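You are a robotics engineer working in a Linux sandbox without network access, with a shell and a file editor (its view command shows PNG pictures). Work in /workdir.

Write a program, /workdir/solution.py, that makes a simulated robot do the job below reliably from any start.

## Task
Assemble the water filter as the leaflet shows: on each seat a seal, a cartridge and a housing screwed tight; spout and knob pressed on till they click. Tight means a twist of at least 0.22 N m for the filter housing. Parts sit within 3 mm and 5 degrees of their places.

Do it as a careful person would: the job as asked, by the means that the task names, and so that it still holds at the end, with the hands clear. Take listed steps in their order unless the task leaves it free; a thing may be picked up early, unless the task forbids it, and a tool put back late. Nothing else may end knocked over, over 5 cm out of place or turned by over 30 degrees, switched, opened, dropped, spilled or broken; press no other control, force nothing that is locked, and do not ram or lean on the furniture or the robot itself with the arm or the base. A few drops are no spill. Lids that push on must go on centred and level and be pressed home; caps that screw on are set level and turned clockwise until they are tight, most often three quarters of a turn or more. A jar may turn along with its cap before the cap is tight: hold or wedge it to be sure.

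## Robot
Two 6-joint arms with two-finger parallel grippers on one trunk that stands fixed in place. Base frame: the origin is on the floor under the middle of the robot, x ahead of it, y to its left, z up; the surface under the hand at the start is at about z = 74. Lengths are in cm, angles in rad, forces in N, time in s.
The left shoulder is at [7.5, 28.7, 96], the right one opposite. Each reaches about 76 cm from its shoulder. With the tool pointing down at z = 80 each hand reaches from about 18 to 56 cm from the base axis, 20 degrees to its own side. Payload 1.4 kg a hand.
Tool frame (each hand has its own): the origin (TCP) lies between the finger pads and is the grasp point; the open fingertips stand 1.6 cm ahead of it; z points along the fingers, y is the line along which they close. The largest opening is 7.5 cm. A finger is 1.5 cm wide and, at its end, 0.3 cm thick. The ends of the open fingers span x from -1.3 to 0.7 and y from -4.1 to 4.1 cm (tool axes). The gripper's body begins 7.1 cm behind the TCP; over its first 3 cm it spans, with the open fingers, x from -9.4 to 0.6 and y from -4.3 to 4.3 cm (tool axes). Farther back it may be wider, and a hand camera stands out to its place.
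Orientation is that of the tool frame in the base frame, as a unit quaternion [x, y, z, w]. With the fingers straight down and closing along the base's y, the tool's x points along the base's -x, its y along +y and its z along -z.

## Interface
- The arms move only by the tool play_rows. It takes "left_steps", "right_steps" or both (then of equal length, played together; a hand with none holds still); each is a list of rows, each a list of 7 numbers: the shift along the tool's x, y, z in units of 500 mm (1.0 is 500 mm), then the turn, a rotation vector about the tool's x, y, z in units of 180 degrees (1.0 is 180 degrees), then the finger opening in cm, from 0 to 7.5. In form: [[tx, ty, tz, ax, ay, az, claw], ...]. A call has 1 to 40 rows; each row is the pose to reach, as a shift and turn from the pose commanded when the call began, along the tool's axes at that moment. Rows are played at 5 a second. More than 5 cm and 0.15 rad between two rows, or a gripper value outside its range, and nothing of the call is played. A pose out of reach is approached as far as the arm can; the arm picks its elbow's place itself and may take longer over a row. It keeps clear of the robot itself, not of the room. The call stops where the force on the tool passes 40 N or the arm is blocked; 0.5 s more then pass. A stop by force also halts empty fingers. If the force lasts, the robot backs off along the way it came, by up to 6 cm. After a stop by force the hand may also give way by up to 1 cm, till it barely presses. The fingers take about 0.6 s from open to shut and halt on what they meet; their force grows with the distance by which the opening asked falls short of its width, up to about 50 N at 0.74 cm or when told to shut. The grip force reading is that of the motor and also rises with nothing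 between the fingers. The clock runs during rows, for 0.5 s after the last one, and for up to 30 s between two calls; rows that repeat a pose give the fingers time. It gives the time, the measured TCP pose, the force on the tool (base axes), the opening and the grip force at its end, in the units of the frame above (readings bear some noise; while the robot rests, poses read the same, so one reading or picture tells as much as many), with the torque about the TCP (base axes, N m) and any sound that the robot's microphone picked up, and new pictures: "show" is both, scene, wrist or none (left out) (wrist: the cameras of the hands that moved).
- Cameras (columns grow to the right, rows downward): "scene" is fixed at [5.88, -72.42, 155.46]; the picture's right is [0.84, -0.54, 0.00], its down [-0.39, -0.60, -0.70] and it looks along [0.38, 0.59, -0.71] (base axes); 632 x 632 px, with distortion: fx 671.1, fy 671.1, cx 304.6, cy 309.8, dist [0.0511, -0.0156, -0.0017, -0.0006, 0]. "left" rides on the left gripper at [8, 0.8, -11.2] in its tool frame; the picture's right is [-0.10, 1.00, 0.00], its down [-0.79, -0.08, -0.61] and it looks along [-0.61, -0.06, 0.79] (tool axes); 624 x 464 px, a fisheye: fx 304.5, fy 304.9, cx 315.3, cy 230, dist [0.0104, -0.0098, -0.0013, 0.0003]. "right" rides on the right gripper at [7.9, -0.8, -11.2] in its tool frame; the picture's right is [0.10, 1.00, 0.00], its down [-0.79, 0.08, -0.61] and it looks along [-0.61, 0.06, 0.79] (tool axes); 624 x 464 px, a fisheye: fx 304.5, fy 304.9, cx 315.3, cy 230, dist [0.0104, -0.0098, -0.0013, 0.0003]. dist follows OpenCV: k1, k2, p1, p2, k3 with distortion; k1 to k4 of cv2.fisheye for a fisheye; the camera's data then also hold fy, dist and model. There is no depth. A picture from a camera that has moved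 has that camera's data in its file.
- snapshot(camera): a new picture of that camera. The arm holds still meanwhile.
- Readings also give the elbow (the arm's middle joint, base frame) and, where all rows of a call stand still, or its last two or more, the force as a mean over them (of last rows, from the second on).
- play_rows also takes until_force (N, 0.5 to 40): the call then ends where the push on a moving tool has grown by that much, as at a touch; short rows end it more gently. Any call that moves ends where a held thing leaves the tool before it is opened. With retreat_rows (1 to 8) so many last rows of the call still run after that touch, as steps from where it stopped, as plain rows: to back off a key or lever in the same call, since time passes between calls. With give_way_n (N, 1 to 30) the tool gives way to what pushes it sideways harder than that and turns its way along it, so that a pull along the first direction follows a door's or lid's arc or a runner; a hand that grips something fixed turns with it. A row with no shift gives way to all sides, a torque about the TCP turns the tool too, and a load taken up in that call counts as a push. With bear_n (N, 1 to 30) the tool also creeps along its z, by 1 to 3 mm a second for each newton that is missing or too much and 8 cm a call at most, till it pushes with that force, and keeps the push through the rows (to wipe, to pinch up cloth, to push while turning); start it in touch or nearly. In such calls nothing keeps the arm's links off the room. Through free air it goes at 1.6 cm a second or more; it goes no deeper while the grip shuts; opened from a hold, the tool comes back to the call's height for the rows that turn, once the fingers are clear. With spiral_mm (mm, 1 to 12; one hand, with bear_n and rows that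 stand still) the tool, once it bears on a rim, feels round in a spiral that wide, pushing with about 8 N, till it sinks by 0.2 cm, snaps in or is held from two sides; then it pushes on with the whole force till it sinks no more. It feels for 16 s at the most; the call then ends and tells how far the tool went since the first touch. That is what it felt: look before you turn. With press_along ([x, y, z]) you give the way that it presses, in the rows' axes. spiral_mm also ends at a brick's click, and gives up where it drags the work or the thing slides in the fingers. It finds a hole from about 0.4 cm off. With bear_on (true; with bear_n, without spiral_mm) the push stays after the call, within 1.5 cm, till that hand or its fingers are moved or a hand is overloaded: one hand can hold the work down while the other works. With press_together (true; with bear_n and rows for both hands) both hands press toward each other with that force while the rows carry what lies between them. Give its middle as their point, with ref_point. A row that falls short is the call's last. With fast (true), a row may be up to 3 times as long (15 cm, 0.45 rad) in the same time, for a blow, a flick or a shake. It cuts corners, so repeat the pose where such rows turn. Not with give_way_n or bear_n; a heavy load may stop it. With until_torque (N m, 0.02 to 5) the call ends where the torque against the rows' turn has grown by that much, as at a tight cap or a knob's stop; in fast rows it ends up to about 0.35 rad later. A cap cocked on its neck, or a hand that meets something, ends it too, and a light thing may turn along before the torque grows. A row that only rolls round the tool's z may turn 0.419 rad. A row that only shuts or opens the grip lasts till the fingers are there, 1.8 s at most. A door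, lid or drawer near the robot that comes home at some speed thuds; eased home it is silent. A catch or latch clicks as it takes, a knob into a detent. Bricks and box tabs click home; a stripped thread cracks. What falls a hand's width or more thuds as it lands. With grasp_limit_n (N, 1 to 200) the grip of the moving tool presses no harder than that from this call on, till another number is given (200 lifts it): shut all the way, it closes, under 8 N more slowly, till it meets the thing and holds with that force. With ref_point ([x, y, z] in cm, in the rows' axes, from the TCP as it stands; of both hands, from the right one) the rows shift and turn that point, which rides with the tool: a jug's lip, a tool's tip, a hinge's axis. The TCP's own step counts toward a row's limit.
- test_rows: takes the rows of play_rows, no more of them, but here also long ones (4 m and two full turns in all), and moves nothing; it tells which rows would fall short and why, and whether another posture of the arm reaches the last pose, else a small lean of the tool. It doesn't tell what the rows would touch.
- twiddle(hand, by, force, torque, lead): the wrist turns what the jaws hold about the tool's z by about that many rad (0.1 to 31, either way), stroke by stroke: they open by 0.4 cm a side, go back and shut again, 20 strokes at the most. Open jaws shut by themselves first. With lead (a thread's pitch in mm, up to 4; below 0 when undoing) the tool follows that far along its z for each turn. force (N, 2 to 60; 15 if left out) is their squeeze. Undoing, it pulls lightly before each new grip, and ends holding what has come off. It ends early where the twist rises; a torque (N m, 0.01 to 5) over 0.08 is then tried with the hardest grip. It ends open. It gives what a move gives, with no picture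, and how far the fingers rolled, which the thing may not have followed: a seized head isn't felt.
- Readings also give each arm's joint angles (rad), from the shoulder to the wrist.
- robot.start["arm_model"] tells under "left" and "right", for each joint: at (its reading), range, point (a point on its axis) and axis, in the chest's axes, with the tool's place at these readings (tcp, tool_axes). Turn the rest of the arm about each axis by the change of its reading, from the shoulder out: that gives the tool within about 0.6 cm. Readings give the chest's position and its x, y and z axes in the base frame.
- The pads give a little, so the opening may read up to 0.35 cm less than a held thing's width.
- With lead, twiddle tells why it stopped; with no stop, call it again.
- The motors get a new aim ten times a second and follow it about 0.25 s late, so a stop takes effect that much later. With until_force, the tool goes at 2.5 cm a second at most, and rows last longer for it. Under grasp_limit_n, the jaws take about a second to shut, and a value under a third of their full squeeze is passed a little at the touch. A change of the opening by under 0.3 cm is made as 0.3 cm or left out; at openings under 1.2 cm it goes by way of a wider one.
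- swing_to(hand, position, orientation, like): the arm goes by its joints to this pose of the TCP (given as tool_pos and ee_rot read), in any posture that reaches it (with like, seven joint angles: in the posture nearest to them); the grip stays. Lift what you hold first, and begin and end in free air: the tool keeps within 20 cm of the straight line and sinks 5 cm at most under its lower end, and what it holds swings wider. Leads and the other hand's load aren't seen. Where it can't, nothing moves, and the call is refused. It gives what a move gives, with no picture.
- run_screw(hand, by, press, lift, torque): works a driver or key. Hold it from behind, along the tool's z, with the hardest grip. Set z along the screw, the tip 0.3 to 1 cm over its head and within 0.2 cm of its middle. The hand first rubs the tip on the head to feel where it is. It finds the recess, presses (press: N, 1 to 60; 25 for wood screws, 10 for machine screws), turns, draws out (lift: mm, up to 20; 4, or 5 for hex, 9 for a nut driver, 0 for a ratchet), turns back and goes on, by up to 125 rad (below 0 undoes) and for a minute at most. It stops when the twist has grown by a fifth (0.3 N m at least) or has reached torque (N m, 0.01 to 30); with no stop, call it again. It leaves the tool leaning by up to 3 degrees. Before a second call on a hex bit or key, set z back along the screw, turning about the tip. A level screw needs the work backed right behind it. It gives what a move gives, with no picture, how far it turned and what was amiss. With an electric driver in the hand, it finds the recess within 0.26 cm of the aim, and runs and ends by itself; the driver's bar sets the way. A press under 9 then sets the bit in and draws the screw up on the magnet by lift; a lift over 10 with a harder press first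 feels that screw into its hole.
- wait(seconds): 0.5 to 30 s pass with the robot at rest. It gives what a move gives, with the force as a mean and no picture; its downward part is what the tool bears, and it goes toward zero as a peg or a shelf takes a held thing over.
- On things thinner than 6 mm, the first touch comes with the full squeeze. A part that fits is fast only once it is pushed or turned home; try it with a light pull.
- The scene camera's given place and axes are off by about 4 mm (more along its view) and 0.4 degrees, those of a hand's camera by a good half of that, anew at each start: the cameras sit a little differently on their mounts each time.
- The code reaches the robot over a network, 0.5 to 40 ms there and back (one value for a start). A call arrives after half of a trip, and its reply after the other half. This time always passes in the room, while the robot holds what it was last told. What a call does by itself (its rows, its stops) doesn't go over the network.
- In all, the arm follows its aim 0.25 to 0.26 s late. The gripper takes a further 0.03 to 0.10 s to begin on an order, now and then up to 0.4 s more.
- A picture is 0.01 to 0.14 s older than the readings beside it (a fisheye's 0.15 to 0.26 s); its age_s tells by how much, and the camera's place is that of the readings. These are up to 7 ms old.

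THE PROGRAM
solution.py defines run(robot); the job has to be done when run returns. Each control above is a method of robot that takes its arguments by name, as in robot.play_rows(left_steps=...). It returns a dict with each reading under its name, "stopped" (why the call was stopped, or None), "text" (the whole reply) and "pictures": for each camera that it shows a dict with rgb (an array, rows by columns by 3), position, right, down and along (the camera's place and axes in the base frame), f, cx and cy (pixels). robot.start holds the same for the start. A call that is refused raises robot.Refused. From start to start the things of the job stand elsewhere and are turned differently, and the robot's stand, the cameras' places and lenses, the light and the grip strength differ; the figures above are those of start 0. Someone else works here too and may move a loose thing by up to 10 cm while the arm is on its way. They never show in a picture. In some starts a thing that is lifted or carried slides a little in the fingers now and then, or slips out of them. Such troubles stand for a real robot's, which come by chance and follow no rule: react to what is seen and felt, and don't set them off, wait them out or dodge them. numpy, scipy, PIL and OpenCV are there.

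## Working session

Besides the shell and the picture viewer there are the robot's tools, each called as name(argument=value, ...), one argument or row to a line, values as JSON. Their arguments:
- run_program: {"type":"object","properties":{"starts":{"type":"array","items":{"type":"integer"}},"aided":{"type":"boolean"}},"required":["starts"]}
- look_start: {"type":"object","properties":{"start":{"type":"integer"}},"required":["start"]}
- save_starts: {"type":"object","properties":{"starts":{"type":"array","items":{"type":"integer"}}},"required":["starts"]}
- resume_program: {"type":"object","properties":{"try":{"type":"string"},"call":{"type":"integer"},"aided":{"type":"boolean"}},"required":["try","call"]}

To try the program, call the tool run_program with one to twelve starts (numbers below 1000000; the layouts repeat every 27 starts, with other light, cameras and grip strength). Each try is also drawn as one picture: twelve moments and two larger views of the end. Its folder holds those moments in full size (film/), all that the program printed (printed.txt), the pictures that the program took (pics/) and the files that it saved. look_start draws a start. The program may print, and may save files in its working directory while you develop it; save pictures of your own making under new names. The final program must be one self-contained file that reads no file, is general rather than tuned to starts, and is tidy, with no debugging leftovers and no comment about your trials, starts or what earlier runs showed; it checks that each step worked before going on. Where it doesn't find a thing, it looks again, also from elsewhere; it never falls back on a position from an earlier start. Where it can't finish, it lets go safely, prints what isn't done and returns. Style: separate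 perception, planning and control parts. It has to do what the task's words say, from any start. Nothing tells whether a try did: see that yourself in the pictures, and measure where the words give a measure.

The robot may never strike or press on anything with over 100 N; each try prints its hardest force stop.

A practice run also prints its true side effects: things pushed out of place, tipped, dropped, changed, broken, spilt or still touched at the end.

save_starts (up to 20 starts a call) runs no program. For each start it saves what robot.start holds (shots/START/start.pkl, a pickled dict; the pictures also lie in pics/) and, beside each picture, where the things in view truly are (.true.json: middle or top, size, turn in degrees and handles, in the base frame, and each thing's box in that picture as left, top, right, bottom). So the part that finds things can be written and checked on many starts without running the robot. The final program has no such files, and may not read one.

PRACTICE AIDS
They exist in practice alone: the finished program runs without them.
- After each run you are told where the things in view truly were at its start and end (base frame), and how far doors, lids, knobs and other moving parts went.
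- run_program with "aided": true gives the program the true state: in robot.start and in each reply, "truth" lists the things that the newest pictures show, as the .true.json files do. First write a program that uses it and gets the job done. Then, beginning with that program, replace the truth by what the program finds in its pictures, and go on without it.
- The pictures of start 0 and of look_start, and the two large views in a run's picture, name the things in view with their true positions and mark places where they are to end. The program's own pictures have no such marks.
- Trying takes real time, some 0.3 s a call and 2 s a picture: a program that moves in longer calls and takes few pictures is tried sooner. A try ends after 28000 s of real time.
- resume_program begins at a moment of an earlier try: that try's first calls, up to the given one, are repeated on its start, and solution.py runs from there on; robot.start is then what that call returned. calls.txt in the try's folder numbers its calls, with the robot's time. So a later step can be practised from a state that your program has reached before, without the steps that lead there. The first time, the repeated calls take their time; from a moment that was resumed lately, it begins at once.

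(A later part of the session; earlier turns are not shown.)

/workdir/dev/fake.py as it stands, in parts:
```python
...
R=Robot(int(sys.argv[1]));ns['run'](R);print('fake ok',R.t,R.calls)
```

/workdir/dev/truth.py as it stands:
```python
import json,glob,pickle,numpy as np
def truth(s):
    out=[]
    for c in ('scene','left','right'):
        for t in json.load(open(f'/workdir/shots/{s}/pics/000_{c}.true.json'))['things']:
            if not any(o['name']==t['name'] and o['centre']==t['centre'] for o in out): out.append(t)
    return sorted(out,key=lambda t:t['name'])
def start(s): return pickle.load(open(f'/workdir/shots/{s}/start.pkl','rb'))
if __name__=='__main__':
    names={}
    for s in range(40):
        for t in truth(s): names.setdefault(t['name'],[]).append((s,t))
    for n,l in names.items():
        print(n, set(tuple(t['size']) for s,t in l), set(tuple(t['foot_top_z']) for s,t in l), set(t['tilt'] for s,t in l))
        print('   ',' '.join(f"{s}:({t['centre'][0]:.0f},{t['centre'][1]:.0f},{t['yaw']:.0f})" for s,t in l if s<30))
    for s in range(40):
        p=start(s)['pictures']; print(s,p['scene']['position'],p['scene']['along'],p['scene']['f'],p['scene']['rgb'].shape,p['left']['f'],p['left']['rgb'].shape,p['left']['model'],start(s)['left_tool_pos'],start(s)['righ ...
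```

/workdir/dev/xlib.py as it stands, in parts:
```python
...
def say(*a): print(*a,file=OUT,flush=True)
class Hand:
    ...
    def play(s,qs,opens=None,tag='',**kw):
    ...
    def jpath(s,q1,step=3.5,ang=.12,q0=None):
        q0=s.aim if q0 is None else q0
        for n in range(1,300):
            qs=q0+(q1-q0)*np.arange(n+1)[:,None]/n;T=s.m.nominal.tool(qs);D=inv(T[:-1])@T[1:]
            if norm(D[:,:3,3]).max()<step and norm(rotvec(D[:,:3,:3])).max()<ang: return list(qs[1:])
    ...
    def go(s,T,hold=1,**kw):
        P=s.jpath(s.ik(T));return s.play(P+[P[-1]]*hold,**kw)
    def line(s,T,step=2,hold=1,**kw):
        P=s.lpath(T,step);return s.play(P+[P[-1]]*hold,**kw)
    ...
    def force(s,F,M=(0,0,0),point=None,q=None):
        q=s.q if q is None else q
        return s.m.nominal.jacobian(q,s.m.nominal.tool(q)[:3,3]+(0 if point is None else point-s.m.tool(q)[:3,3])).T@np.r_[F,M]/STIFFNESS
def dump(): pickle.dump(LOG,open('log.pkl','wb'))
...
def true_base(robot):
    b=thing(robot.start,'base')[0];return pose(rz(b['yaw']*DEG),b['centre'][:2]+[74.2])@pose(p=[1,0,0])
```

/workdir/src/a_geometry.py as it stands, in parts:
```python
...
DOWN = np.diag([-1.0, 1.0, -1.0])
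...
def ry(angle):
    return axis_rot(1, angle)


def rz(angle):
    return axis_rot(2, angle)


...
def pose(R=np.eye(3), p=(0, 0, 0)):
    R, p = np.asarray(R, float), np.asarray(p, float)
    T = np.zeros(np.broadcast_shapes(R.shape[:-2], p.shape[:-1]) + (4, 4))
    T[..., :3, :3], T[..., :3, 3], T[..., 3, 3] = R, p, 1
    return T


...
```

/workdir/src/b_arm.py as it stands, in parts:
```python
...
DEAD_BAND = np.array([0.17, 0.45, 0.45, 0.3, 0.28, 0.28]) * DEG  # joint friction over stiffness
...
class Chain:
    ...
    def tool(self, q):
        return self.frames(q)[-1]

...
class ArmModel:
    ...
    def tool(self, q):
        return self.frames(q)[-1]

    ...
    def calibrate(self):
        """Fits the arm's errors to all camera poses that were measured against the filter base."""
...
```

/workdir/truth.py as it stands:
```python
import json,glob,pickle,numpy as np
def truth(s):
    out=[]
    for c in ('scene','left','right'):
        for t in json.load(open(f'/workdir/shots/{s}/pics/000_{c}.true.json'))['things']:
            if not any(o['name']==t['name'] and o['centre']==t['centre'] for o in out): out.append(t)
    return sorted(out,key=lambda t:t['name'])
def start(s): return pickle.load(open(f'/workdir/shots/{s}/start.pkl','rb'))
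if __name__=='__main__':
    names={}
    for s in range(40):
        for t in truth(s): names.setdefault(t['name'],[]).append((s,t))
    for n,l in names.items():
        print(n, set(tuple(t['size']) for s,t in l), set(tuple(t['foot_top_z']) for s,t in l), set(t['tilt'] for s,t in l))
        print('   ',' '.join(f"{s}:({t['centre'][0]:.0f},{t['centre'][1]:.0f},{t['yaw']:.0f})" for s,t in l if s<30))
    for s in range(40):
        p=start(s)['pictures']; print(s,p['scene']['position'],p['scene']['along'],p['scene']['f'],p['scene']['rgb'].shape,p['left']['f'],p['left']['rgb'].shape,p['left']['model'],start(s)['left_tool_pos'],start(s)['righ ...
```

```bash
cd /workdir && cat dev/xvis.py dev/xlib.py dev/x3.py dev/fake.py
```

```text
import cv2

class View:
    def __init__(s,p):
        s.p=p;s.img=p['rgb'].astype(np.float32);s.T=pose(np.c_[p['right'],p['down'],p['along']],p['position'])
        u,_,v=np.linalg.svd(s.T[:3,:3]);s.T[:3,:3]=u@v
        s.f=p['f']
    def project(s,P):
        p=s.p;k=p['dist'];x,y,z=P[...,0],P[...,1],P[...,2]
        if p['model']=='fisheye':
            r=np.hypot(x,y)+1e-9;th=np.arctan2(r,z);t2=th*th
            g=th*(1+t2*(k[0]+t2*(k[1]+t2*(k[2]+t2*k[3]))))/r;x,y=x*g,y*g
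        else:
            x,y=x/z,y/z;r2=x*x+y*y;g=1+r2*(k[0]+r2*(k[1]+r2*k[4]))
            x,y=x*g+2*k[2]*x*y+k[3]*(r2+2*x*x),y*g+k[2]*(r2+2*y*y)+2*k[3]*x*y
        return np.stack([p['cx']+p['f']*x,p['cy']+p['fy']*y],-1)
    def rays(s,uv):
        p=s.p;K=np.array([[p['f'],0,p['cx']],[0,p['fy'],p['cy']],[0,0,1]]);uv=np.asarray(uv,float).reshape(-1,1,2)
        n=(cv2.fisheye.undistortPoints(uv,K,p['dist']) if p['model']=='fisheye' else cv2.undistortPoints(uv,K,p['dist']))[:,0]
        return unit(np.c_[n,np.ones(len(n))])
    def sample(s,uv,img=None):
        uv=uv.astype(np.float32)
        return cv2.remap(s.img if img is None else img,uv[...,0],uv[...,1],cv2.INTER_LINEAR)
def ortho(view,T,x0,x1,y0,y1,z,res=.025):
    X,Y=np.meshgrid(np.arange(x0,x1,res),np.arange(y1,y0,-res))
    return view.sample(view.project(apply(T,np.stack([X,Y,X*0+z],-1))))

from scipy.ndimage import gaussian_filter1d

def ring(c,r,n,a0=0):
    a=a0+np.arange(n)*2*np.pi/n;o=np.c_[np.cos(a),np.sin(a),0*a]
    return np.asarray(c)+r*o,np.cross(Z,o),o
def flanks(c,r,z0,z1,eye,n):
    d=eye[:2]-np.asarray(c[:2]);L=np.hypot(*d);b=np.arctan2(d[1],d[0]);h=np.arccos(min(r/L,1))
    a=np.repeat([b+h,b-h],n);o=np.c_[np.cos(a),np.sin(a),0*a];z=np.tile(np.linspace(z0,z1,n),2)
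    return np.array([c[0],c[1],0])+r*o+z[:,None]*Z,np.tile(Z,(2*n,1)),o
def pick(c,m): return tuple(x[m] for x in c)
def facing(c,eye): return ((eye-c[0])*c[2]).sum(1)>0
def rrect(a,b,r,step):
    P=[];O=[]
    for k in range(4):
        R=rz(k*np.pi/2);u,v=(a,b) if k%2==0 else (b,a)
        n=int(round({0:18,1:58}[k%2]/step));t=(np.arange(n)+.5)/n*2-1
        P.append(np.c_[0*t+u,t*(v-r),0*t]@R.T);O.append(np.c_[0*t+1,0*t,0*t]@R.T)
        t=(np.arange(6)+.5)/6*np.pi/2;o=np.c_[np.cos(t),np.sin(t),0*t]
        P.append((o*r+[u-r,v-r,0])@R.T);O.append(o@R.T)
    P=np.vstack(P);O=np.vstack(O);return P,np.cross(Z,O),O
G=dict(a=16.5,b=5.5,rc=1.8,h=3.6,rf=.3,hb=0.,s0=-2.5,sp=9.,sy=0.,dy=-4.3,dr=.65,nr=2.3,nh=5.0,pr=.6,ph=6.7,tx=13.8,ty=2.,kx=13.8,ky=-3.3,kr=.45,kh=5.6,tr=1.45,th=3.9,ur=.5,uh=6.1,dx=0.)
def base_contour(eye,g,eye0=None):
    e0=eye if eye0 is None else eye0
    out=[]
    P,t,o=rrect(g['a'],g['b'],g['rc'],1);P0,_,_=rrect(G['a'],G['b'],G['rc'],1)
    f=((e0-P0)*o).sum(1)>0
    c=P-o*g['rf']+Z*(g['h']-g['rf']);n=unit(np.cross(t,c-eye));n*=np.sign((n*(o+Z)).sum(1))[:,None]
    out.append(('body',)+pick((c+n*g['rf'],t,n),~f))
    out.append(('foot',)+pick((P+Z*g['hb'],t,o-Z),f))
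    for i in range(3):
        x=g['s0']+(i-1)*g['sp']
        out.append(('dot',)+ring([x+g['dx'],g['dy'],g['h']],g['dr'],14))
        f=facing(ring([G['s0']+(i-1)*9,0,0],2.3,30),e0)
        out.append(('necktop',)+pick(ring([x,g['sy'],g['nh']],g['nr'],30),f))
        out.append(('neckfar',)+pick(ring([x,g['sy'],g['nh']],g['nr'],30),~f))
        out.append(('neckfoot',)+pick(ring([x,g['sy'],g['h']],g['nr'],30),f))
        out.append(('peg',)+flanks([x,g['sy']],g['pr'],g['nh']+.3,g['ph']-.4,eye,4))
        out.append(('pegtop',)+pick(ring([x,g['sy'],g['ph']],g['pr'],12),~facing(ring([G['s0']+(i-1)*9,0,0],.6,12),e0)))
    out.append(('brass',)+flanks([g['kx'],g['ky']],g['kr'],4.3,g['kh']-.2,eye,5))
    out.append(('brass',)+pick(ring([g['kx'],g['ky'],g['kh']],g['kr'],12),~facing(ring([G['kx'],G['ky'],0],.45,12),e0)))
    out.append(('disc',)+ring([g['tx'],g['ty'],g['th']],g['tr'],20))
    out.append(('stub',)+flanks([g['tx'],g['ty']],g['ur'],4.6,g['uh']-.2,eye,4))
    out.append(('stub',)+pick(ring([g['tx'],g['ty'],g['uh']],g['ur'],12),~facing(ring([G['tx'],G['ty'],0],.5,12),e0)))
    return out
def flat(c): return np.concatenate([[k]*len(P) for k,P,_,_ in c]),*[np.vstack([x[i] for x in c]) for i in (1,2,3)]
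def lum(c): return c@np.array([.3,.5,.2],np.float32)
# channel that is high inside, sign (0: either), least step
KIND={'body':(lambda c:c[...,2],1,12),'foot':(lambda c:200*c[...,2]/(c[...,0]+8),1,8),'dot':(lambda c:-c[...,2],1,8),
 'necktop':(lum,1,2.5),'neckfar':(lum,0,2),'neckfoot':(lum,-1,2),'peg':(lum,0,3),'pegtop':(lum,0,3),
 'brass':(lambda c:c[...,0]+c[...,1]-2*c[...,2],1,12),'disc':(lum,0,10),'stub':(lum,0,10)}
def search(v,M,kinds,P,t,o,w,mask=None):
    Pc=apply(M,P);d=np.linalg.norm(Pc,axis=1)[:,None];tc=t@M[:3,:3].T
    n=unit(np.cross(tc,Pc));n*=np.sign((n*(o@M[:3,:3].T)).sum(1))[:,None]
    s=np.arange(-w-2,w+2.01,.5);step=n*d/v.f
    acc=0
    for k in (-1,0,1):
        uv=v.project(Pc[:,None]+step[:,None]*s[None,:,None]+(tc*d/v.f*k)[:,None]);acc=acc+v.sample(uv)/3
        if k==0: uv0=uv
    ok=(v.sample(uv0,mask).min(1)>.99) if mask is not None else np.ones(len(P),bool)
    g=np.zeros((len(P),len(s)));thr=np.zeros(len(P))
    for k in set(kinds):
        m=kinds==k;ch,sg,th=KIND[k];x=-gaussian_filter1d(ch(acc[m]),1.5,axis=1,order=1,mode='nearest')*2
        g[m]=x*sg if sg else abs(x);thr[m]=th
    i=4+np.argmax((g*np.exp(-.5*(s/(1.2*w))**2))[:,4:-4],1);r=np.arange(len(P))
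    for _ in range(2): i=np.clip(i+(g[r,i+1]>g[r,i])*1-(g[r,i-1]>g[r,i])*1,2,len(s)-3)
    a,b,c=g[r,i-1],g[r,i],g[r,i+1]
    ok&=(b>thr)&(b>=a)&(b>=c)
    x=s[i]+.5*np.clip(.5*(a-c)/np.minimum(a-2*b+c,-1e-6),-1,1)
    Q=Pc+step*x[:,None];m=unit(np.cross(tc,Q));m*=np.sign((m*n).sum(1))[:,None]
    return ok,m,Q,b/thr
def open_mask(side):
    m=np.zeros((464,624),np.float32);cv2.circle(m,(315,230),318,1,-1);m[:2]=0;m[:,:2]=0;m[:,-2:]=0
    poly=np.array([(233,178),(244,190),(232,330),(312,332),(312,364),(380,364),(381,250),(386,190),(402,190),(440,245),(505,318),(500,350),(460,400),(440,464),(160,464),(155,400),(104,335),(115,300),(180,232)])
    if side=='left': poly=poly*[-1,1]+[630,0]
    cv2.fillPoly(m,[poly.astype(np.int32)],0);return m
G.update({'a': 16.5, 'b': 5.5, 'rc': 1.87, 'h': 3.1, 'rf': 0.3, 'hb': 0.0, 's0': -2.7, 'sp': 8.8, 'sy': 0., 'dy': -4.2, 'dr': 0.7, 'nr': 2.31, 'nh': 4.5, 'pr': 0.59, 'ph': 6.1, 'tx': 13.5, 'ty': 2.26, 'kx': 13.5, 'ky': -3.03, 'kr': 0.37, 'kh': 4.84, 'tr': 1.47, 'th': 3.66, 'ur': 0.34, 'uh': 5.32, 'dx': 0.})
def coarse(v,M,mask,span=10,step=1.5):
    c=cv2.GaussianBlur(v.img,(0,0),3);W=np.clip((c[...,2]/(c[...,0]+5)-.5)/.3,0,1)*mask+.5*(1-mask)-.5
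    k,P,t,o=flat(base_contour(inv(M)[:3,3],G)[:2]);P,t,o=P[::3],t[::3],o[::3]
    Pc=apply(M,P);n=unit(np.cross(t@M[:3,:3].T,Pc));n*=np.sign((n*(o@M[:3,:3].T)).sum(1))[:,None]
    a=np.radians(np.arange(-span,span+.01,step));Rs=Rotation.from_rotvec(np.stack(np.meshgrid(a,a,a),-1).reshape(-1,3)).as_matrix()
    f=lambda X:v.sample(v.project(np.einsum('kij,nj->kni',Rs,X)),W.astype(np.float32)).sum(1)
    sc=f(Pc-.6*n)-f(Pc+.6*n)
    return pose(Rs[np.argmax(sc)],0)@M
def track(v,M,mask,ws=(14,10,6,4,3,2),use=('body','foot','dot','neckfoot','peg','brass')):
    for w in ws:
        k,P,t,o=flat([c for c in base_contour(inv(M)[:3,3],G) if c[0] in (use if w<7 else use[:3])]);ok,m,Q,st=search(v,M,k,P,t,o,w,mask)
        P,m=P[ok],m[ok]
        for j in range(4):
            X=apply(M,P);d=np.linalg.norm(X,axis=1);r=(m*X).sum(1)/d*v.f;J=np.c_[np.cross(X,m),m]*(v.f/d)[:,None]
            W=1/(1+(r/(w/4))**2)**2;H=(J.T*W)@J
            u=-np.linalg.solve(H+np.diag([1e3]*3+[3]*3),(J.T*W)@r);M=pose(rot(u[:3]),u[3:])@M
    return M,(abs(r)<.6).sum(),(abs(r)<.6).mean(),H
import pickle,time,sys
np.set_printoptions(precision=2,suppress=True,linewidth=200)
LOG=[];OUT=open('out.txt','w')
def say(*a): print(*a,file=OUT,flush=True)
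class Hand:
    def __init__(s,robot,side):
        s.robot=robot;s.side=side;s.m=ArmModel(robot.start,side);s.r=robot.start;s.aim=s.m.motor_state(s.r);s.open=robot.start[side+'_opening'] if robot.start['time'] else 7.5;s.open=min(s.open,7.5)
    @property
    def q(s): return s.m.motor_state(s.r)
    @property
    def T(s): return s.m.tool(s.q)
    def note(s,r,tag,n=0):
        s.r=r;k=s.side
        say(len(LOG)+1,tag,k[0],'t%.1f'%r['time'],n,'p',s.T[:3,3],'dq',np.degrees(s.q-s.aim),'dp',s.T[:3,3]-s.m.tool(s.aim)[:3,3],'F',r.get(k+'_mean force',r[k+'_contact_force']),r[k+'_ft_torque'],'o',r[k+'_opening'],r[k+'_grip_force'],r['stopped'] or '',[(x,r[x]) for x in r if 'sound' in x or 'heard' in x] or '')
        extra=[l for l in r['text'].split('\n') if not l.startswith(('left','right','chest','time','pictures'))]
        if extra: say('   ',extra)
        LOG.append(dict(side=k,tag=tag,aim=s.aim.copy(),r={x:r[x] for x in r if x!='pictures'},par=s.m.parameters,pics={c:{x:y for x,y in p.items() if x!='rgb'} for c,p in (r.get('pictures') or {}).items()}))
        for c,p in (r.get('pictures') or {}).items(): cv2.imwrite('c%03d_%s.png'%(len(LOG),c),p['rgb'][:,:,::-1])
    def play(s,qs,opens=None,tag='',**kw):
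        qs=np.array(qs)
        for i in range(0,len(qs),40):
            D=inv(s.m.nominal.tool(s.aim))@s.m.nominal.tool(qs[i:i+40])
            o=np.broadcast_to(s.open if opens is None else opens,len(qs))[i:i+40]
            k=dict(kw)
            if i+40<len(qs): k.pop('show',None)
            r=s.robot.play_rows(**{s.side+'_steps':np.c_[D[:,:3,3]/50,rotvec(D[:,:3,:3])/np.pi,o].tolist()},**k)
            s.aim=qs[i:i+40][-1].copy();s.open=float(o[-1]);s.note(r,tag,len(D))
            if r['stopped']: s.aim=s.q;break
        return r
    def jpath(s,q1,step=3.5,ang=.12,q0=None):
        q0=s.aim if q0 is None else q0
        for n in range(1,300):
            qs=q0+(q1-q0)*np.arange(n+1)[:,None]/n;T=s.m.nominal.tool(qs);D=inv(T[:-1])@T[1:]
            if norm(D[:,:3,3]).max()<step and norm(rotvec(D[:,:3,:3])).max()<ang: return list(qs[1:])
    def ik(s,T):
        q,m=s.m.solve(T)
        if np.min(m)<0: say('UNREACHABLE',T[...,:3,3],m,q)
        return q
    def lpath(s,T,step=2,ang=.1):
        A=s.m.tool(s.aim);d,a=gap(A,T);return list(s.ik(between(A,T,int(max(d/step,a/ang))+1)))
    def go(s,T,hold=1,**kw):
        P=s.jpath(s.ik(T));return s.play(P+[P[-1]]*hold,**kw)
    def line(s,T,step=2,hold=1,**kw):
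        P=s.lpath(T,step);return s.play(P+[P[-1]]*hold,**kw)
    def grip(s,o,**kw): return s.play([s.aim]*2,o,**kw)
    def view(s,target,dist,elev,az,up=0.2,roll=0):
        d=rz(az*DEG)@np.array([np.cos(elev*DEG),0,-np.sin(elev*DEG)]);right=rz(az*DEG)@Y
        return pose(np.c_[right,np.cross(d,right),d]@rz(roll*DEG)@rx(-up),np.array(target)-dist*d)@inv(s.m.mount)
    def force(s,F,M=(0,0,0),point=None,q=None):
        q=s.q if q is None else q
        return s.m.nominal.jacobian(q,s.m.nominal.tool(q)[:3,3]+(0 if point is None else point-s.m.tool(q)[:3,3])).T@np.r_[F,M]/STIFFNESS
def dump(): pickle.dump(LOG,open('log.pkl','wb'))
def thing(r,name): return [t for t in r['truth'] if name in t['name']]
GP=np.array([[0,4,1.6],[0,-4,1.6],[10,2,-11],[10,-2,-11],[8,0,-9],[-9.4,6,-6],[-9.4,-6,-6],[0,6,-6],[0,-6,-6],[-9,0,-17],[0,0,-17]])
def safe(T,bx):
    P=apply(T,GP);return P[...,2].min()>84 and P[...,0].max()<bx+14 and P[...,0].min()>19
def calibrate(a,B,n=5):
    sg=1 if a.side=='right' else -1;c=B[:3,3]+3*Z;rng=np.random.default_rng(2);k=0;mask=open_mask(a.side)
    while k<n:
        T=a.view(c+[0,rng.uniform(-5,5),0],rng.uniform(22,32),rng.uniform(25,80),sg*[20,90,20,-20,50,0][k]+rng.uniform(-25,25),rng.uniform(.25,.5),rng.uniform(-20,20))
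        q,m=a.m.solve(T)
        if m<.08 or not safe(T,c[0]) or not safe(a.m.tool(np.array(a.jpath(q)[-8:])),c[0]+2): continue
        r=a.go(T,hold=2,show='wrist',tag='cal');k+=1
        v=View(r['pictures'][a.side]);M=inv(a.m.camera(a.q))@B
        M,nn,fr,H=track(v,coarse(v,M,mask) if k<3 else M,mask)
        W=np.linalg.cholesky(np.linalg.inv(np.linalg.inv(H)*1.+np.diag([.002]*3+[.06]*3)**2)).T
        if fr>.7: a.m.sightings.append((a.q,B@inv(M),W));a.m.calibrate()
        say('  fit',nn,fr,np.degrees(a.m.parameters[:8]),a.m.parameters[8:15],a.m.parameters[18:])
def true_base(robot):
    b=thing(robot.start,'base')[0];return pose(rz(b['yaw']*DEG),b['centre'][:2]+[74.2])@pose(p=[1,0,0])
def dither(a,q,amp,n,hold=2,**kw):
    return a.play([q+DEAD_BAND*amp*(1-i/n)*(-1)**i for i in range(n)]+[q]*hold,**kw)
def run(robot):
    B=true_base(robot);L=Hand(robot,'left');R=Hand(robot,'right')
    R.go(pose(DOWN,[25,-45,98]));calibrate(L,B)
    T=pose(DOWN,[38,14,90]);L.go(T)
    for o in (7.5,5.6,3.5,1.5,0):
        L.play([L.aim]*4,o,show='wrist',tag='open')
    for T in (pose(DOWN,[38,14,82]),pose(rz(-.5)@ry(-.8)@DOWN,[55,20,88])):
        L.go(T);q=L.aim.copy()
        for amp,n,rep in ((2,6,1),(3,8,1),(4,10,1),(2,4,2),(2.5,6,2),(1.6,8,2)):
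            for sg in (1,-1):
                L.play([q+sg*np.array([1,1,-1,1,1,1])*.015]*2+[q+DEAD_BAND*amp*(1-i/n)*(-1)**i*sg for i in range(n) for _ in range(rep)]+[q]*2,tag='dither %s'%((amp,n,rep,sg),))
    for R0 in (DOWN,rz(-.5)@ry(-.7)@DOWN):
        L.go(pose(R0,[42,17,86]));L.line(pose(R0,[42,17,78]))
        L.line(pose(R0,[42,17,71]),step=.4,until_force=5,tag='touch')
        q=L.q
        L.play([L.aim]*3,tag='zero')
        for f in (5,10,20,30,10,0):
            P=L.jpath(q+L.force([0,0,-f],q=q),2,.08);L.play(P+[P[-1]]*3,tag='ff %d'%f)
        L.line(pose(R0,[42,17,82]),hold=3,tag='up');dither(L,L.aim,3,8,tag='d')
    L.go(pose(DOWN,[25,45,98]))
    R.go(pose(DOWN,[38,-14,90]))
    for o in (7.5,5.6,3.5,1.5,0):
        R.play([R.aim]*4,o,show='wrist',tag='open')
    dump()
# kinematic stand-in, only to catch slips of the pen before a real try
import sys,os,numpy as np
sys.path.insert(0,'/workdir/dev')
from truth import start,truth
os.makedirs('/tmp/fake',exist_ok=True);os.chdir('/tmp/fake')
ns={};exec(compile(open('/workdir/solution.py').read(),'solution.py','exec'),ns)
class Robot:
    class Refused(Exception): pass
    def __init__(s,n):
        s.start=start(n);s.start['truth']=truth(n);s.m={k:ns['ArmModel'](s.start,k) for k in ('left','right')};s.T={k:s.m[k].read_pose(s.start) for k in s.m};s.r=dict(s.start);s.t=0;s.calls=0
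    def play_rows(s,**kw):
        r=dict(s.r);s.calls+=1
        for k in s.m:
            if k+'_steps' in kw:
                rows=np.array(kw[k+'_steps']);assert 1<=len(rows)<=40 and 0<=rows[:,6].min() and rows[:,6].max()<=7.5
                D=ns['pose'](ns['rot'](rows[:,3:6]*np.pi),rows[:,:3]*50);P=np.concatenate([np.eye(4)[None],D]);E=ns['inv'](P[:-1])@P[1:]
                assert ns['norm'](E[:,:3,3]).max()<5 and ns['norm'](ns['rotvec'](E[:,:3,:3])).max()<.15
                s.T[k]=s.T[k]@D[-1];m=s.m[k];q=m.nominal.joints(s.T[k])[0];a=np.zeros(7);a[m.used]=q*m.sign+m.zero
                r[k+'_joint angles']=list(a);r[k+'_tool_pos']=list(s.T[k][:3,3]);r[k+'_opening']=rows[-1,6];s.t+=.2*len(rows)+.5
        r['time']=s.t;s.r=r;return r
R=Robot(int(sys.argv[1]));ns['run'](R);print('fake ok',R.t,R.calls)
```

```bash
cd /workdir && python3 - <<'E'
import re
s=open('dev/xlib.py').read()
s=s.replace("if fr>.7: a.m.sightings","if fr>.7 and not getattr(a.robot,'fake',0): a.m.sightings")
open('dev/xlib.py','w').write(s)
s=open('dev/fake.py').read()
s=s.replace("class Robot:\n","class Robot:\n    fake=1\n")
open('dev/fake.py','w').write(s)
E
cat src/a_geometry.py src/b_arm.py dev/xvis.py dev/xlib.py dev/x3.py > solution.py; python3 dev/fake.py 21 2>&1 | tail -5; grep -n UNREACH /tmp/fake/out.txt | head; tail -3 /tmp/fake/out.txt | cut -c1-200; python3 -c "
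from truth import truth
for t in truth(21): print(t['name'],t['centre'],t['size'],t['yaw'])"
```

```text
    r=s.robot.play_rows(**{s.side+'_steps':np.c_[D[:,:3,3]/50,rotvec(D[:,:3,:3])/np.pi,o].tolist()},**k)
  File "/workdir/dev/fake.py", line 18, in play_rows
    assert ns['norm'](E[:,:3,3]).max()<5 and ns['norm'](ns['rotvec'](E[:,:3,:3])).max()<.15
           ^^^^^^^^^^^^^^^^^^^^^^^^^^^^^^^^^^^^^^^^^^^^^^^^^^^^^^^^^^^^^^^^^^^^^^^^^^^^^^^^
AssertionError
15 dither (2, 6, 1, -1) l t33.1 10 p [37.98 14.02 82.  ] dq [ 0.    0.02 -0.01  0.08  0.04  0.01] dp [-0.02  0.02 -0.  ] F [-0.5, 1.5, -0.3] [0.01, 0.0, 0.01] o 0.0 0.0  
16 dither (3, 8, 1, 1) l t36.0 12 p [37.98 14.02 82.  ] dq [ 0.    0.02 -0.01  0.08  0.04  0.01] dp [-0.02  0.02 -0.  ] F [-0.5, 1.5, -0.3] [0.01, 0.0, 0.01] o 0.0 0.0  
17 dither (3, 8, 1, -1) l t38.9 12 p [37.98 14.02 82.  ] dq [ 0.    0.02 -0.01  0.08  0.04  0.01] dp [-0.02  0.02 -0.  ] F [-0.5, 1.5, -0.3] [0.01, 0.0, 0.01] o 0.0 0.0  
black carbon cartridge [42.5, 34.4, 77.8] [3.8, 3.8, 7.5] 146.0
filter housing [61.9, -21.1, 76.8] [5.6, 5.6, 10.0] -3.0
filter housing [31.8, -28.5, 76.8] [5.6, 5.6, 10.0] 63.0
filter housing [40.7, -30.1, 76.8] [5.6, 5.6, 10.0] 152.0
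orange mineral cartridge [59.8, 13.4, 77.8] [3.8, 3.8, 7.5] -134.0
seal rest [32.7, -8.3, 74.8] [25.0, 7.0, 1.6] -81.0
sealing ring [31.3, 0.1, 75.8] [5.7, 5.7, 0.5] -81.0
sealing ring [32.7, -8.3, 75.8] [5.7, 5.7, 0.5] -81.0
sealing ring [34.1, -16.6, 75.8] [5.7, 5.7, 0.5] -81.0
spout holder [56.5, -34.0, 75.5] [12.0, 7.0, 3.0] -90.0
swivel spout [36.2, -41.3, 75.0] [7.9, 2.9, 16.0] -3.0
tap knob [49.2, 34.9, 74.9] [2.8, 2.8, 1.9] -170.0
water filter base [47.0, -4.0, 77.3] [35.0, 11.0, 6.7] -91.0
white sediment cartridge [65.9, 25.4, 77.8] [3.8, 3.8, 7.5] -91.0
```

```bash
cd /workdir && cat > dev/x3.py <<'E'
SG=np.array([1,1,-1,1,1,1])
def dither(a,q,amp,n,hold=2,**kw):
    return a.play([q+SG*DEAD_BAND*amp*(1-i/n)*(-1)**i for i in range(n)]+[q]*hold,**kw)
def servo(a,q,n=4):
    for i in range(n):
        e=q-a.q;lag=a.aim-a.q;c=a.aim.copy()
        m=abs(e)>.0012
        c[m]=np.where(lag*np.sign(e)>DEAD_BAND*.6,a.aim+e,q+np.sign(e)*DEAD_BAND*.8)[m]
        a.play([c]*2,tag='servo');say('     err',np.degrees(a.q-q),a.T[:3,3]-a.m.tool(q)[:3,3])
def run(robot):
    B=true_base(robot);L=Hand(robot,'left');R=Hand(robot,'right')
    R.go(pose(DOWN,[25,-45,98]));calibrate(L,B)
    T=pose(DOWN,[38,14,90]);L.go(T)
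    for o in (7.5,5.6,3.5,1.5,0):
        L.play([L.aim]*4,o,show='wrist',tag='open')
    for T in (pose(DOWN,[38,14,82]),pose(rz(-.5)@ry(-.8)@DOWN,[55,20,88])):
        L.go(T);q=L.aim.copy()
        servo(L,q)
        for amp,n,rep in ((2,6,1),(3,8,1),(4,10,1),(2,4,2),(2.5,6,2),(1.6,8,2)):
            for sg in (1,-1):
                L.play([q+sg*SG*.015]*2+[q+SG*DEAD_BAND*amp*(1-i/n)*(-1)**i*sg for i in range(n) for _ in range(rep)]+[q]*2,tag='dither %s'%((amp,n,rep,sg),))
        servo(L,q)
    for R0 in (DOWN,rz(-.5)@ry(-.7)@DOWN):
        L.go(pose(R0,[42,17,86]));L.line(pose(R0,[42,17,78]))
        L.line(pose(R0,[42,17,71]),step=.4,until_force=5,tag='touch')
        q=L.q
        L.play([L.aim]*3,tag='zero')
        for f in (5,10,20,30,10,0):
            P=L.jpath(q+L.force([0,0,-f],q=q),2,.08);L.play(P+[P[-1]]*3,tag='ff %d'%f)
        L.line(pose(R0,[42,17,82]),hold=3,tag='up');dither(L,L.aim,3,8,tag='d')
    L.go(pose(DOWN,[25,45,98]))
    R.go(pose(DOWN,[38,-14,90]))
    for o in (7.5,5.6,3.5,1.5,0):
        R.play([R.aim]*4,o,show='wrist',tag='open')
    dump()
E
cat src/a_geometry.py src/b_arm.py dev/xvis.py dev/xlib.py dev/x3.py > solution.py; python3 dev/fake.py 21 2>&1 | tail -5; grep -n UNREACH /tmp/fake/out.txt | head
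```

```text
fake ok 184.7000000000002 85
```

run_program(
  starts=[21],
  aided=true,
)

```text
start 21: the program ran to its end; ended at 185 s after 85 calls; force stops 0; side effects: none; picture: runs/006_start21/film.png
truly, at the start (base frame, cm): water filter base middle [47.0, -4.0, 77.3], turned -91.0 degrees; sealing ring middle [31.3, 0.1, 75.8], turned -81.0 degrees; white sediment cartridge middle [65.9, 25.4, 77.8], turned -91.0 degrees; sealing ring middle [32.7, -8.3, 75.8], turned -81.0 degrees; black carbon cartridge middle [42.5, 34.4, 77.8], turned 146.0 degrees; sealing ring middle [34.1, -16.6, 75.8], turned -81.0 degrees; orange mineral cartridge middle [59.8, 13.4, 77.8], turned -134.0 degrees; filter housing middle [61.9, -21.1, 76.8], turned -3.0 degrees; filter housing middle [31.8, -28.5, 76.8], turned 63.0 degrees; filter housing middle [40.7, -30.1, 76.8], turned 152.0 degrees; swivel spout middle [36.2, -41.3, 75.0], turned -3.0 degrees; tap knob middle [49.2, 34.9, 74.9], turned -170.0 degrees; seal rest middle [32.7, -8.3, 74.8], turned -81.0 degrees; spout holder middle [56.5, -34.0, 75.5], turned -90.0 degrees
truly, at the end (base frame, cm): water filter base middle [47.0, -4.0, 77.3], turned -91.0 degrees; sealing ring middle [31.3, 0.1, 75.8], turned -81.0 degrees; white sediment cartridge middle [65.9, 25.4, 77.8], turned -91.0 degrees; sealing ring middle [32.7, -8.3, 75.8], turned -81.0 degrees; black carbon cartridge middle [42.5, 34.4, 77.8], turned 146.0 degrees; sealing ring middle [34.1, -16.6, 75.8], turned -81.0 degrees; orange mineral cartridge middle [59.8, 13.4, 77.8], turned -134.0 degrees; filter housing middle [61.9, -21.1, 76.8], turned -3.0 degrees; filter housing middle [31.8, -28.5, 76.8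], turned 63.0 degrees; filter housing middle [40.7, -30.1, 76.8], turned 152.0 degrees; swivel spout middle [36.2, -41.3, 75.0], turned -3.0 degrees; tap knob middle [49.2, 34.9, 74.9], turned -170.0 degrees; seal rest middle [32.7, -8.3, 74.8], turned -81.0 degrees; spout holder middle [56.5, -34.0, 75.5], turned -90.0 degrees
```

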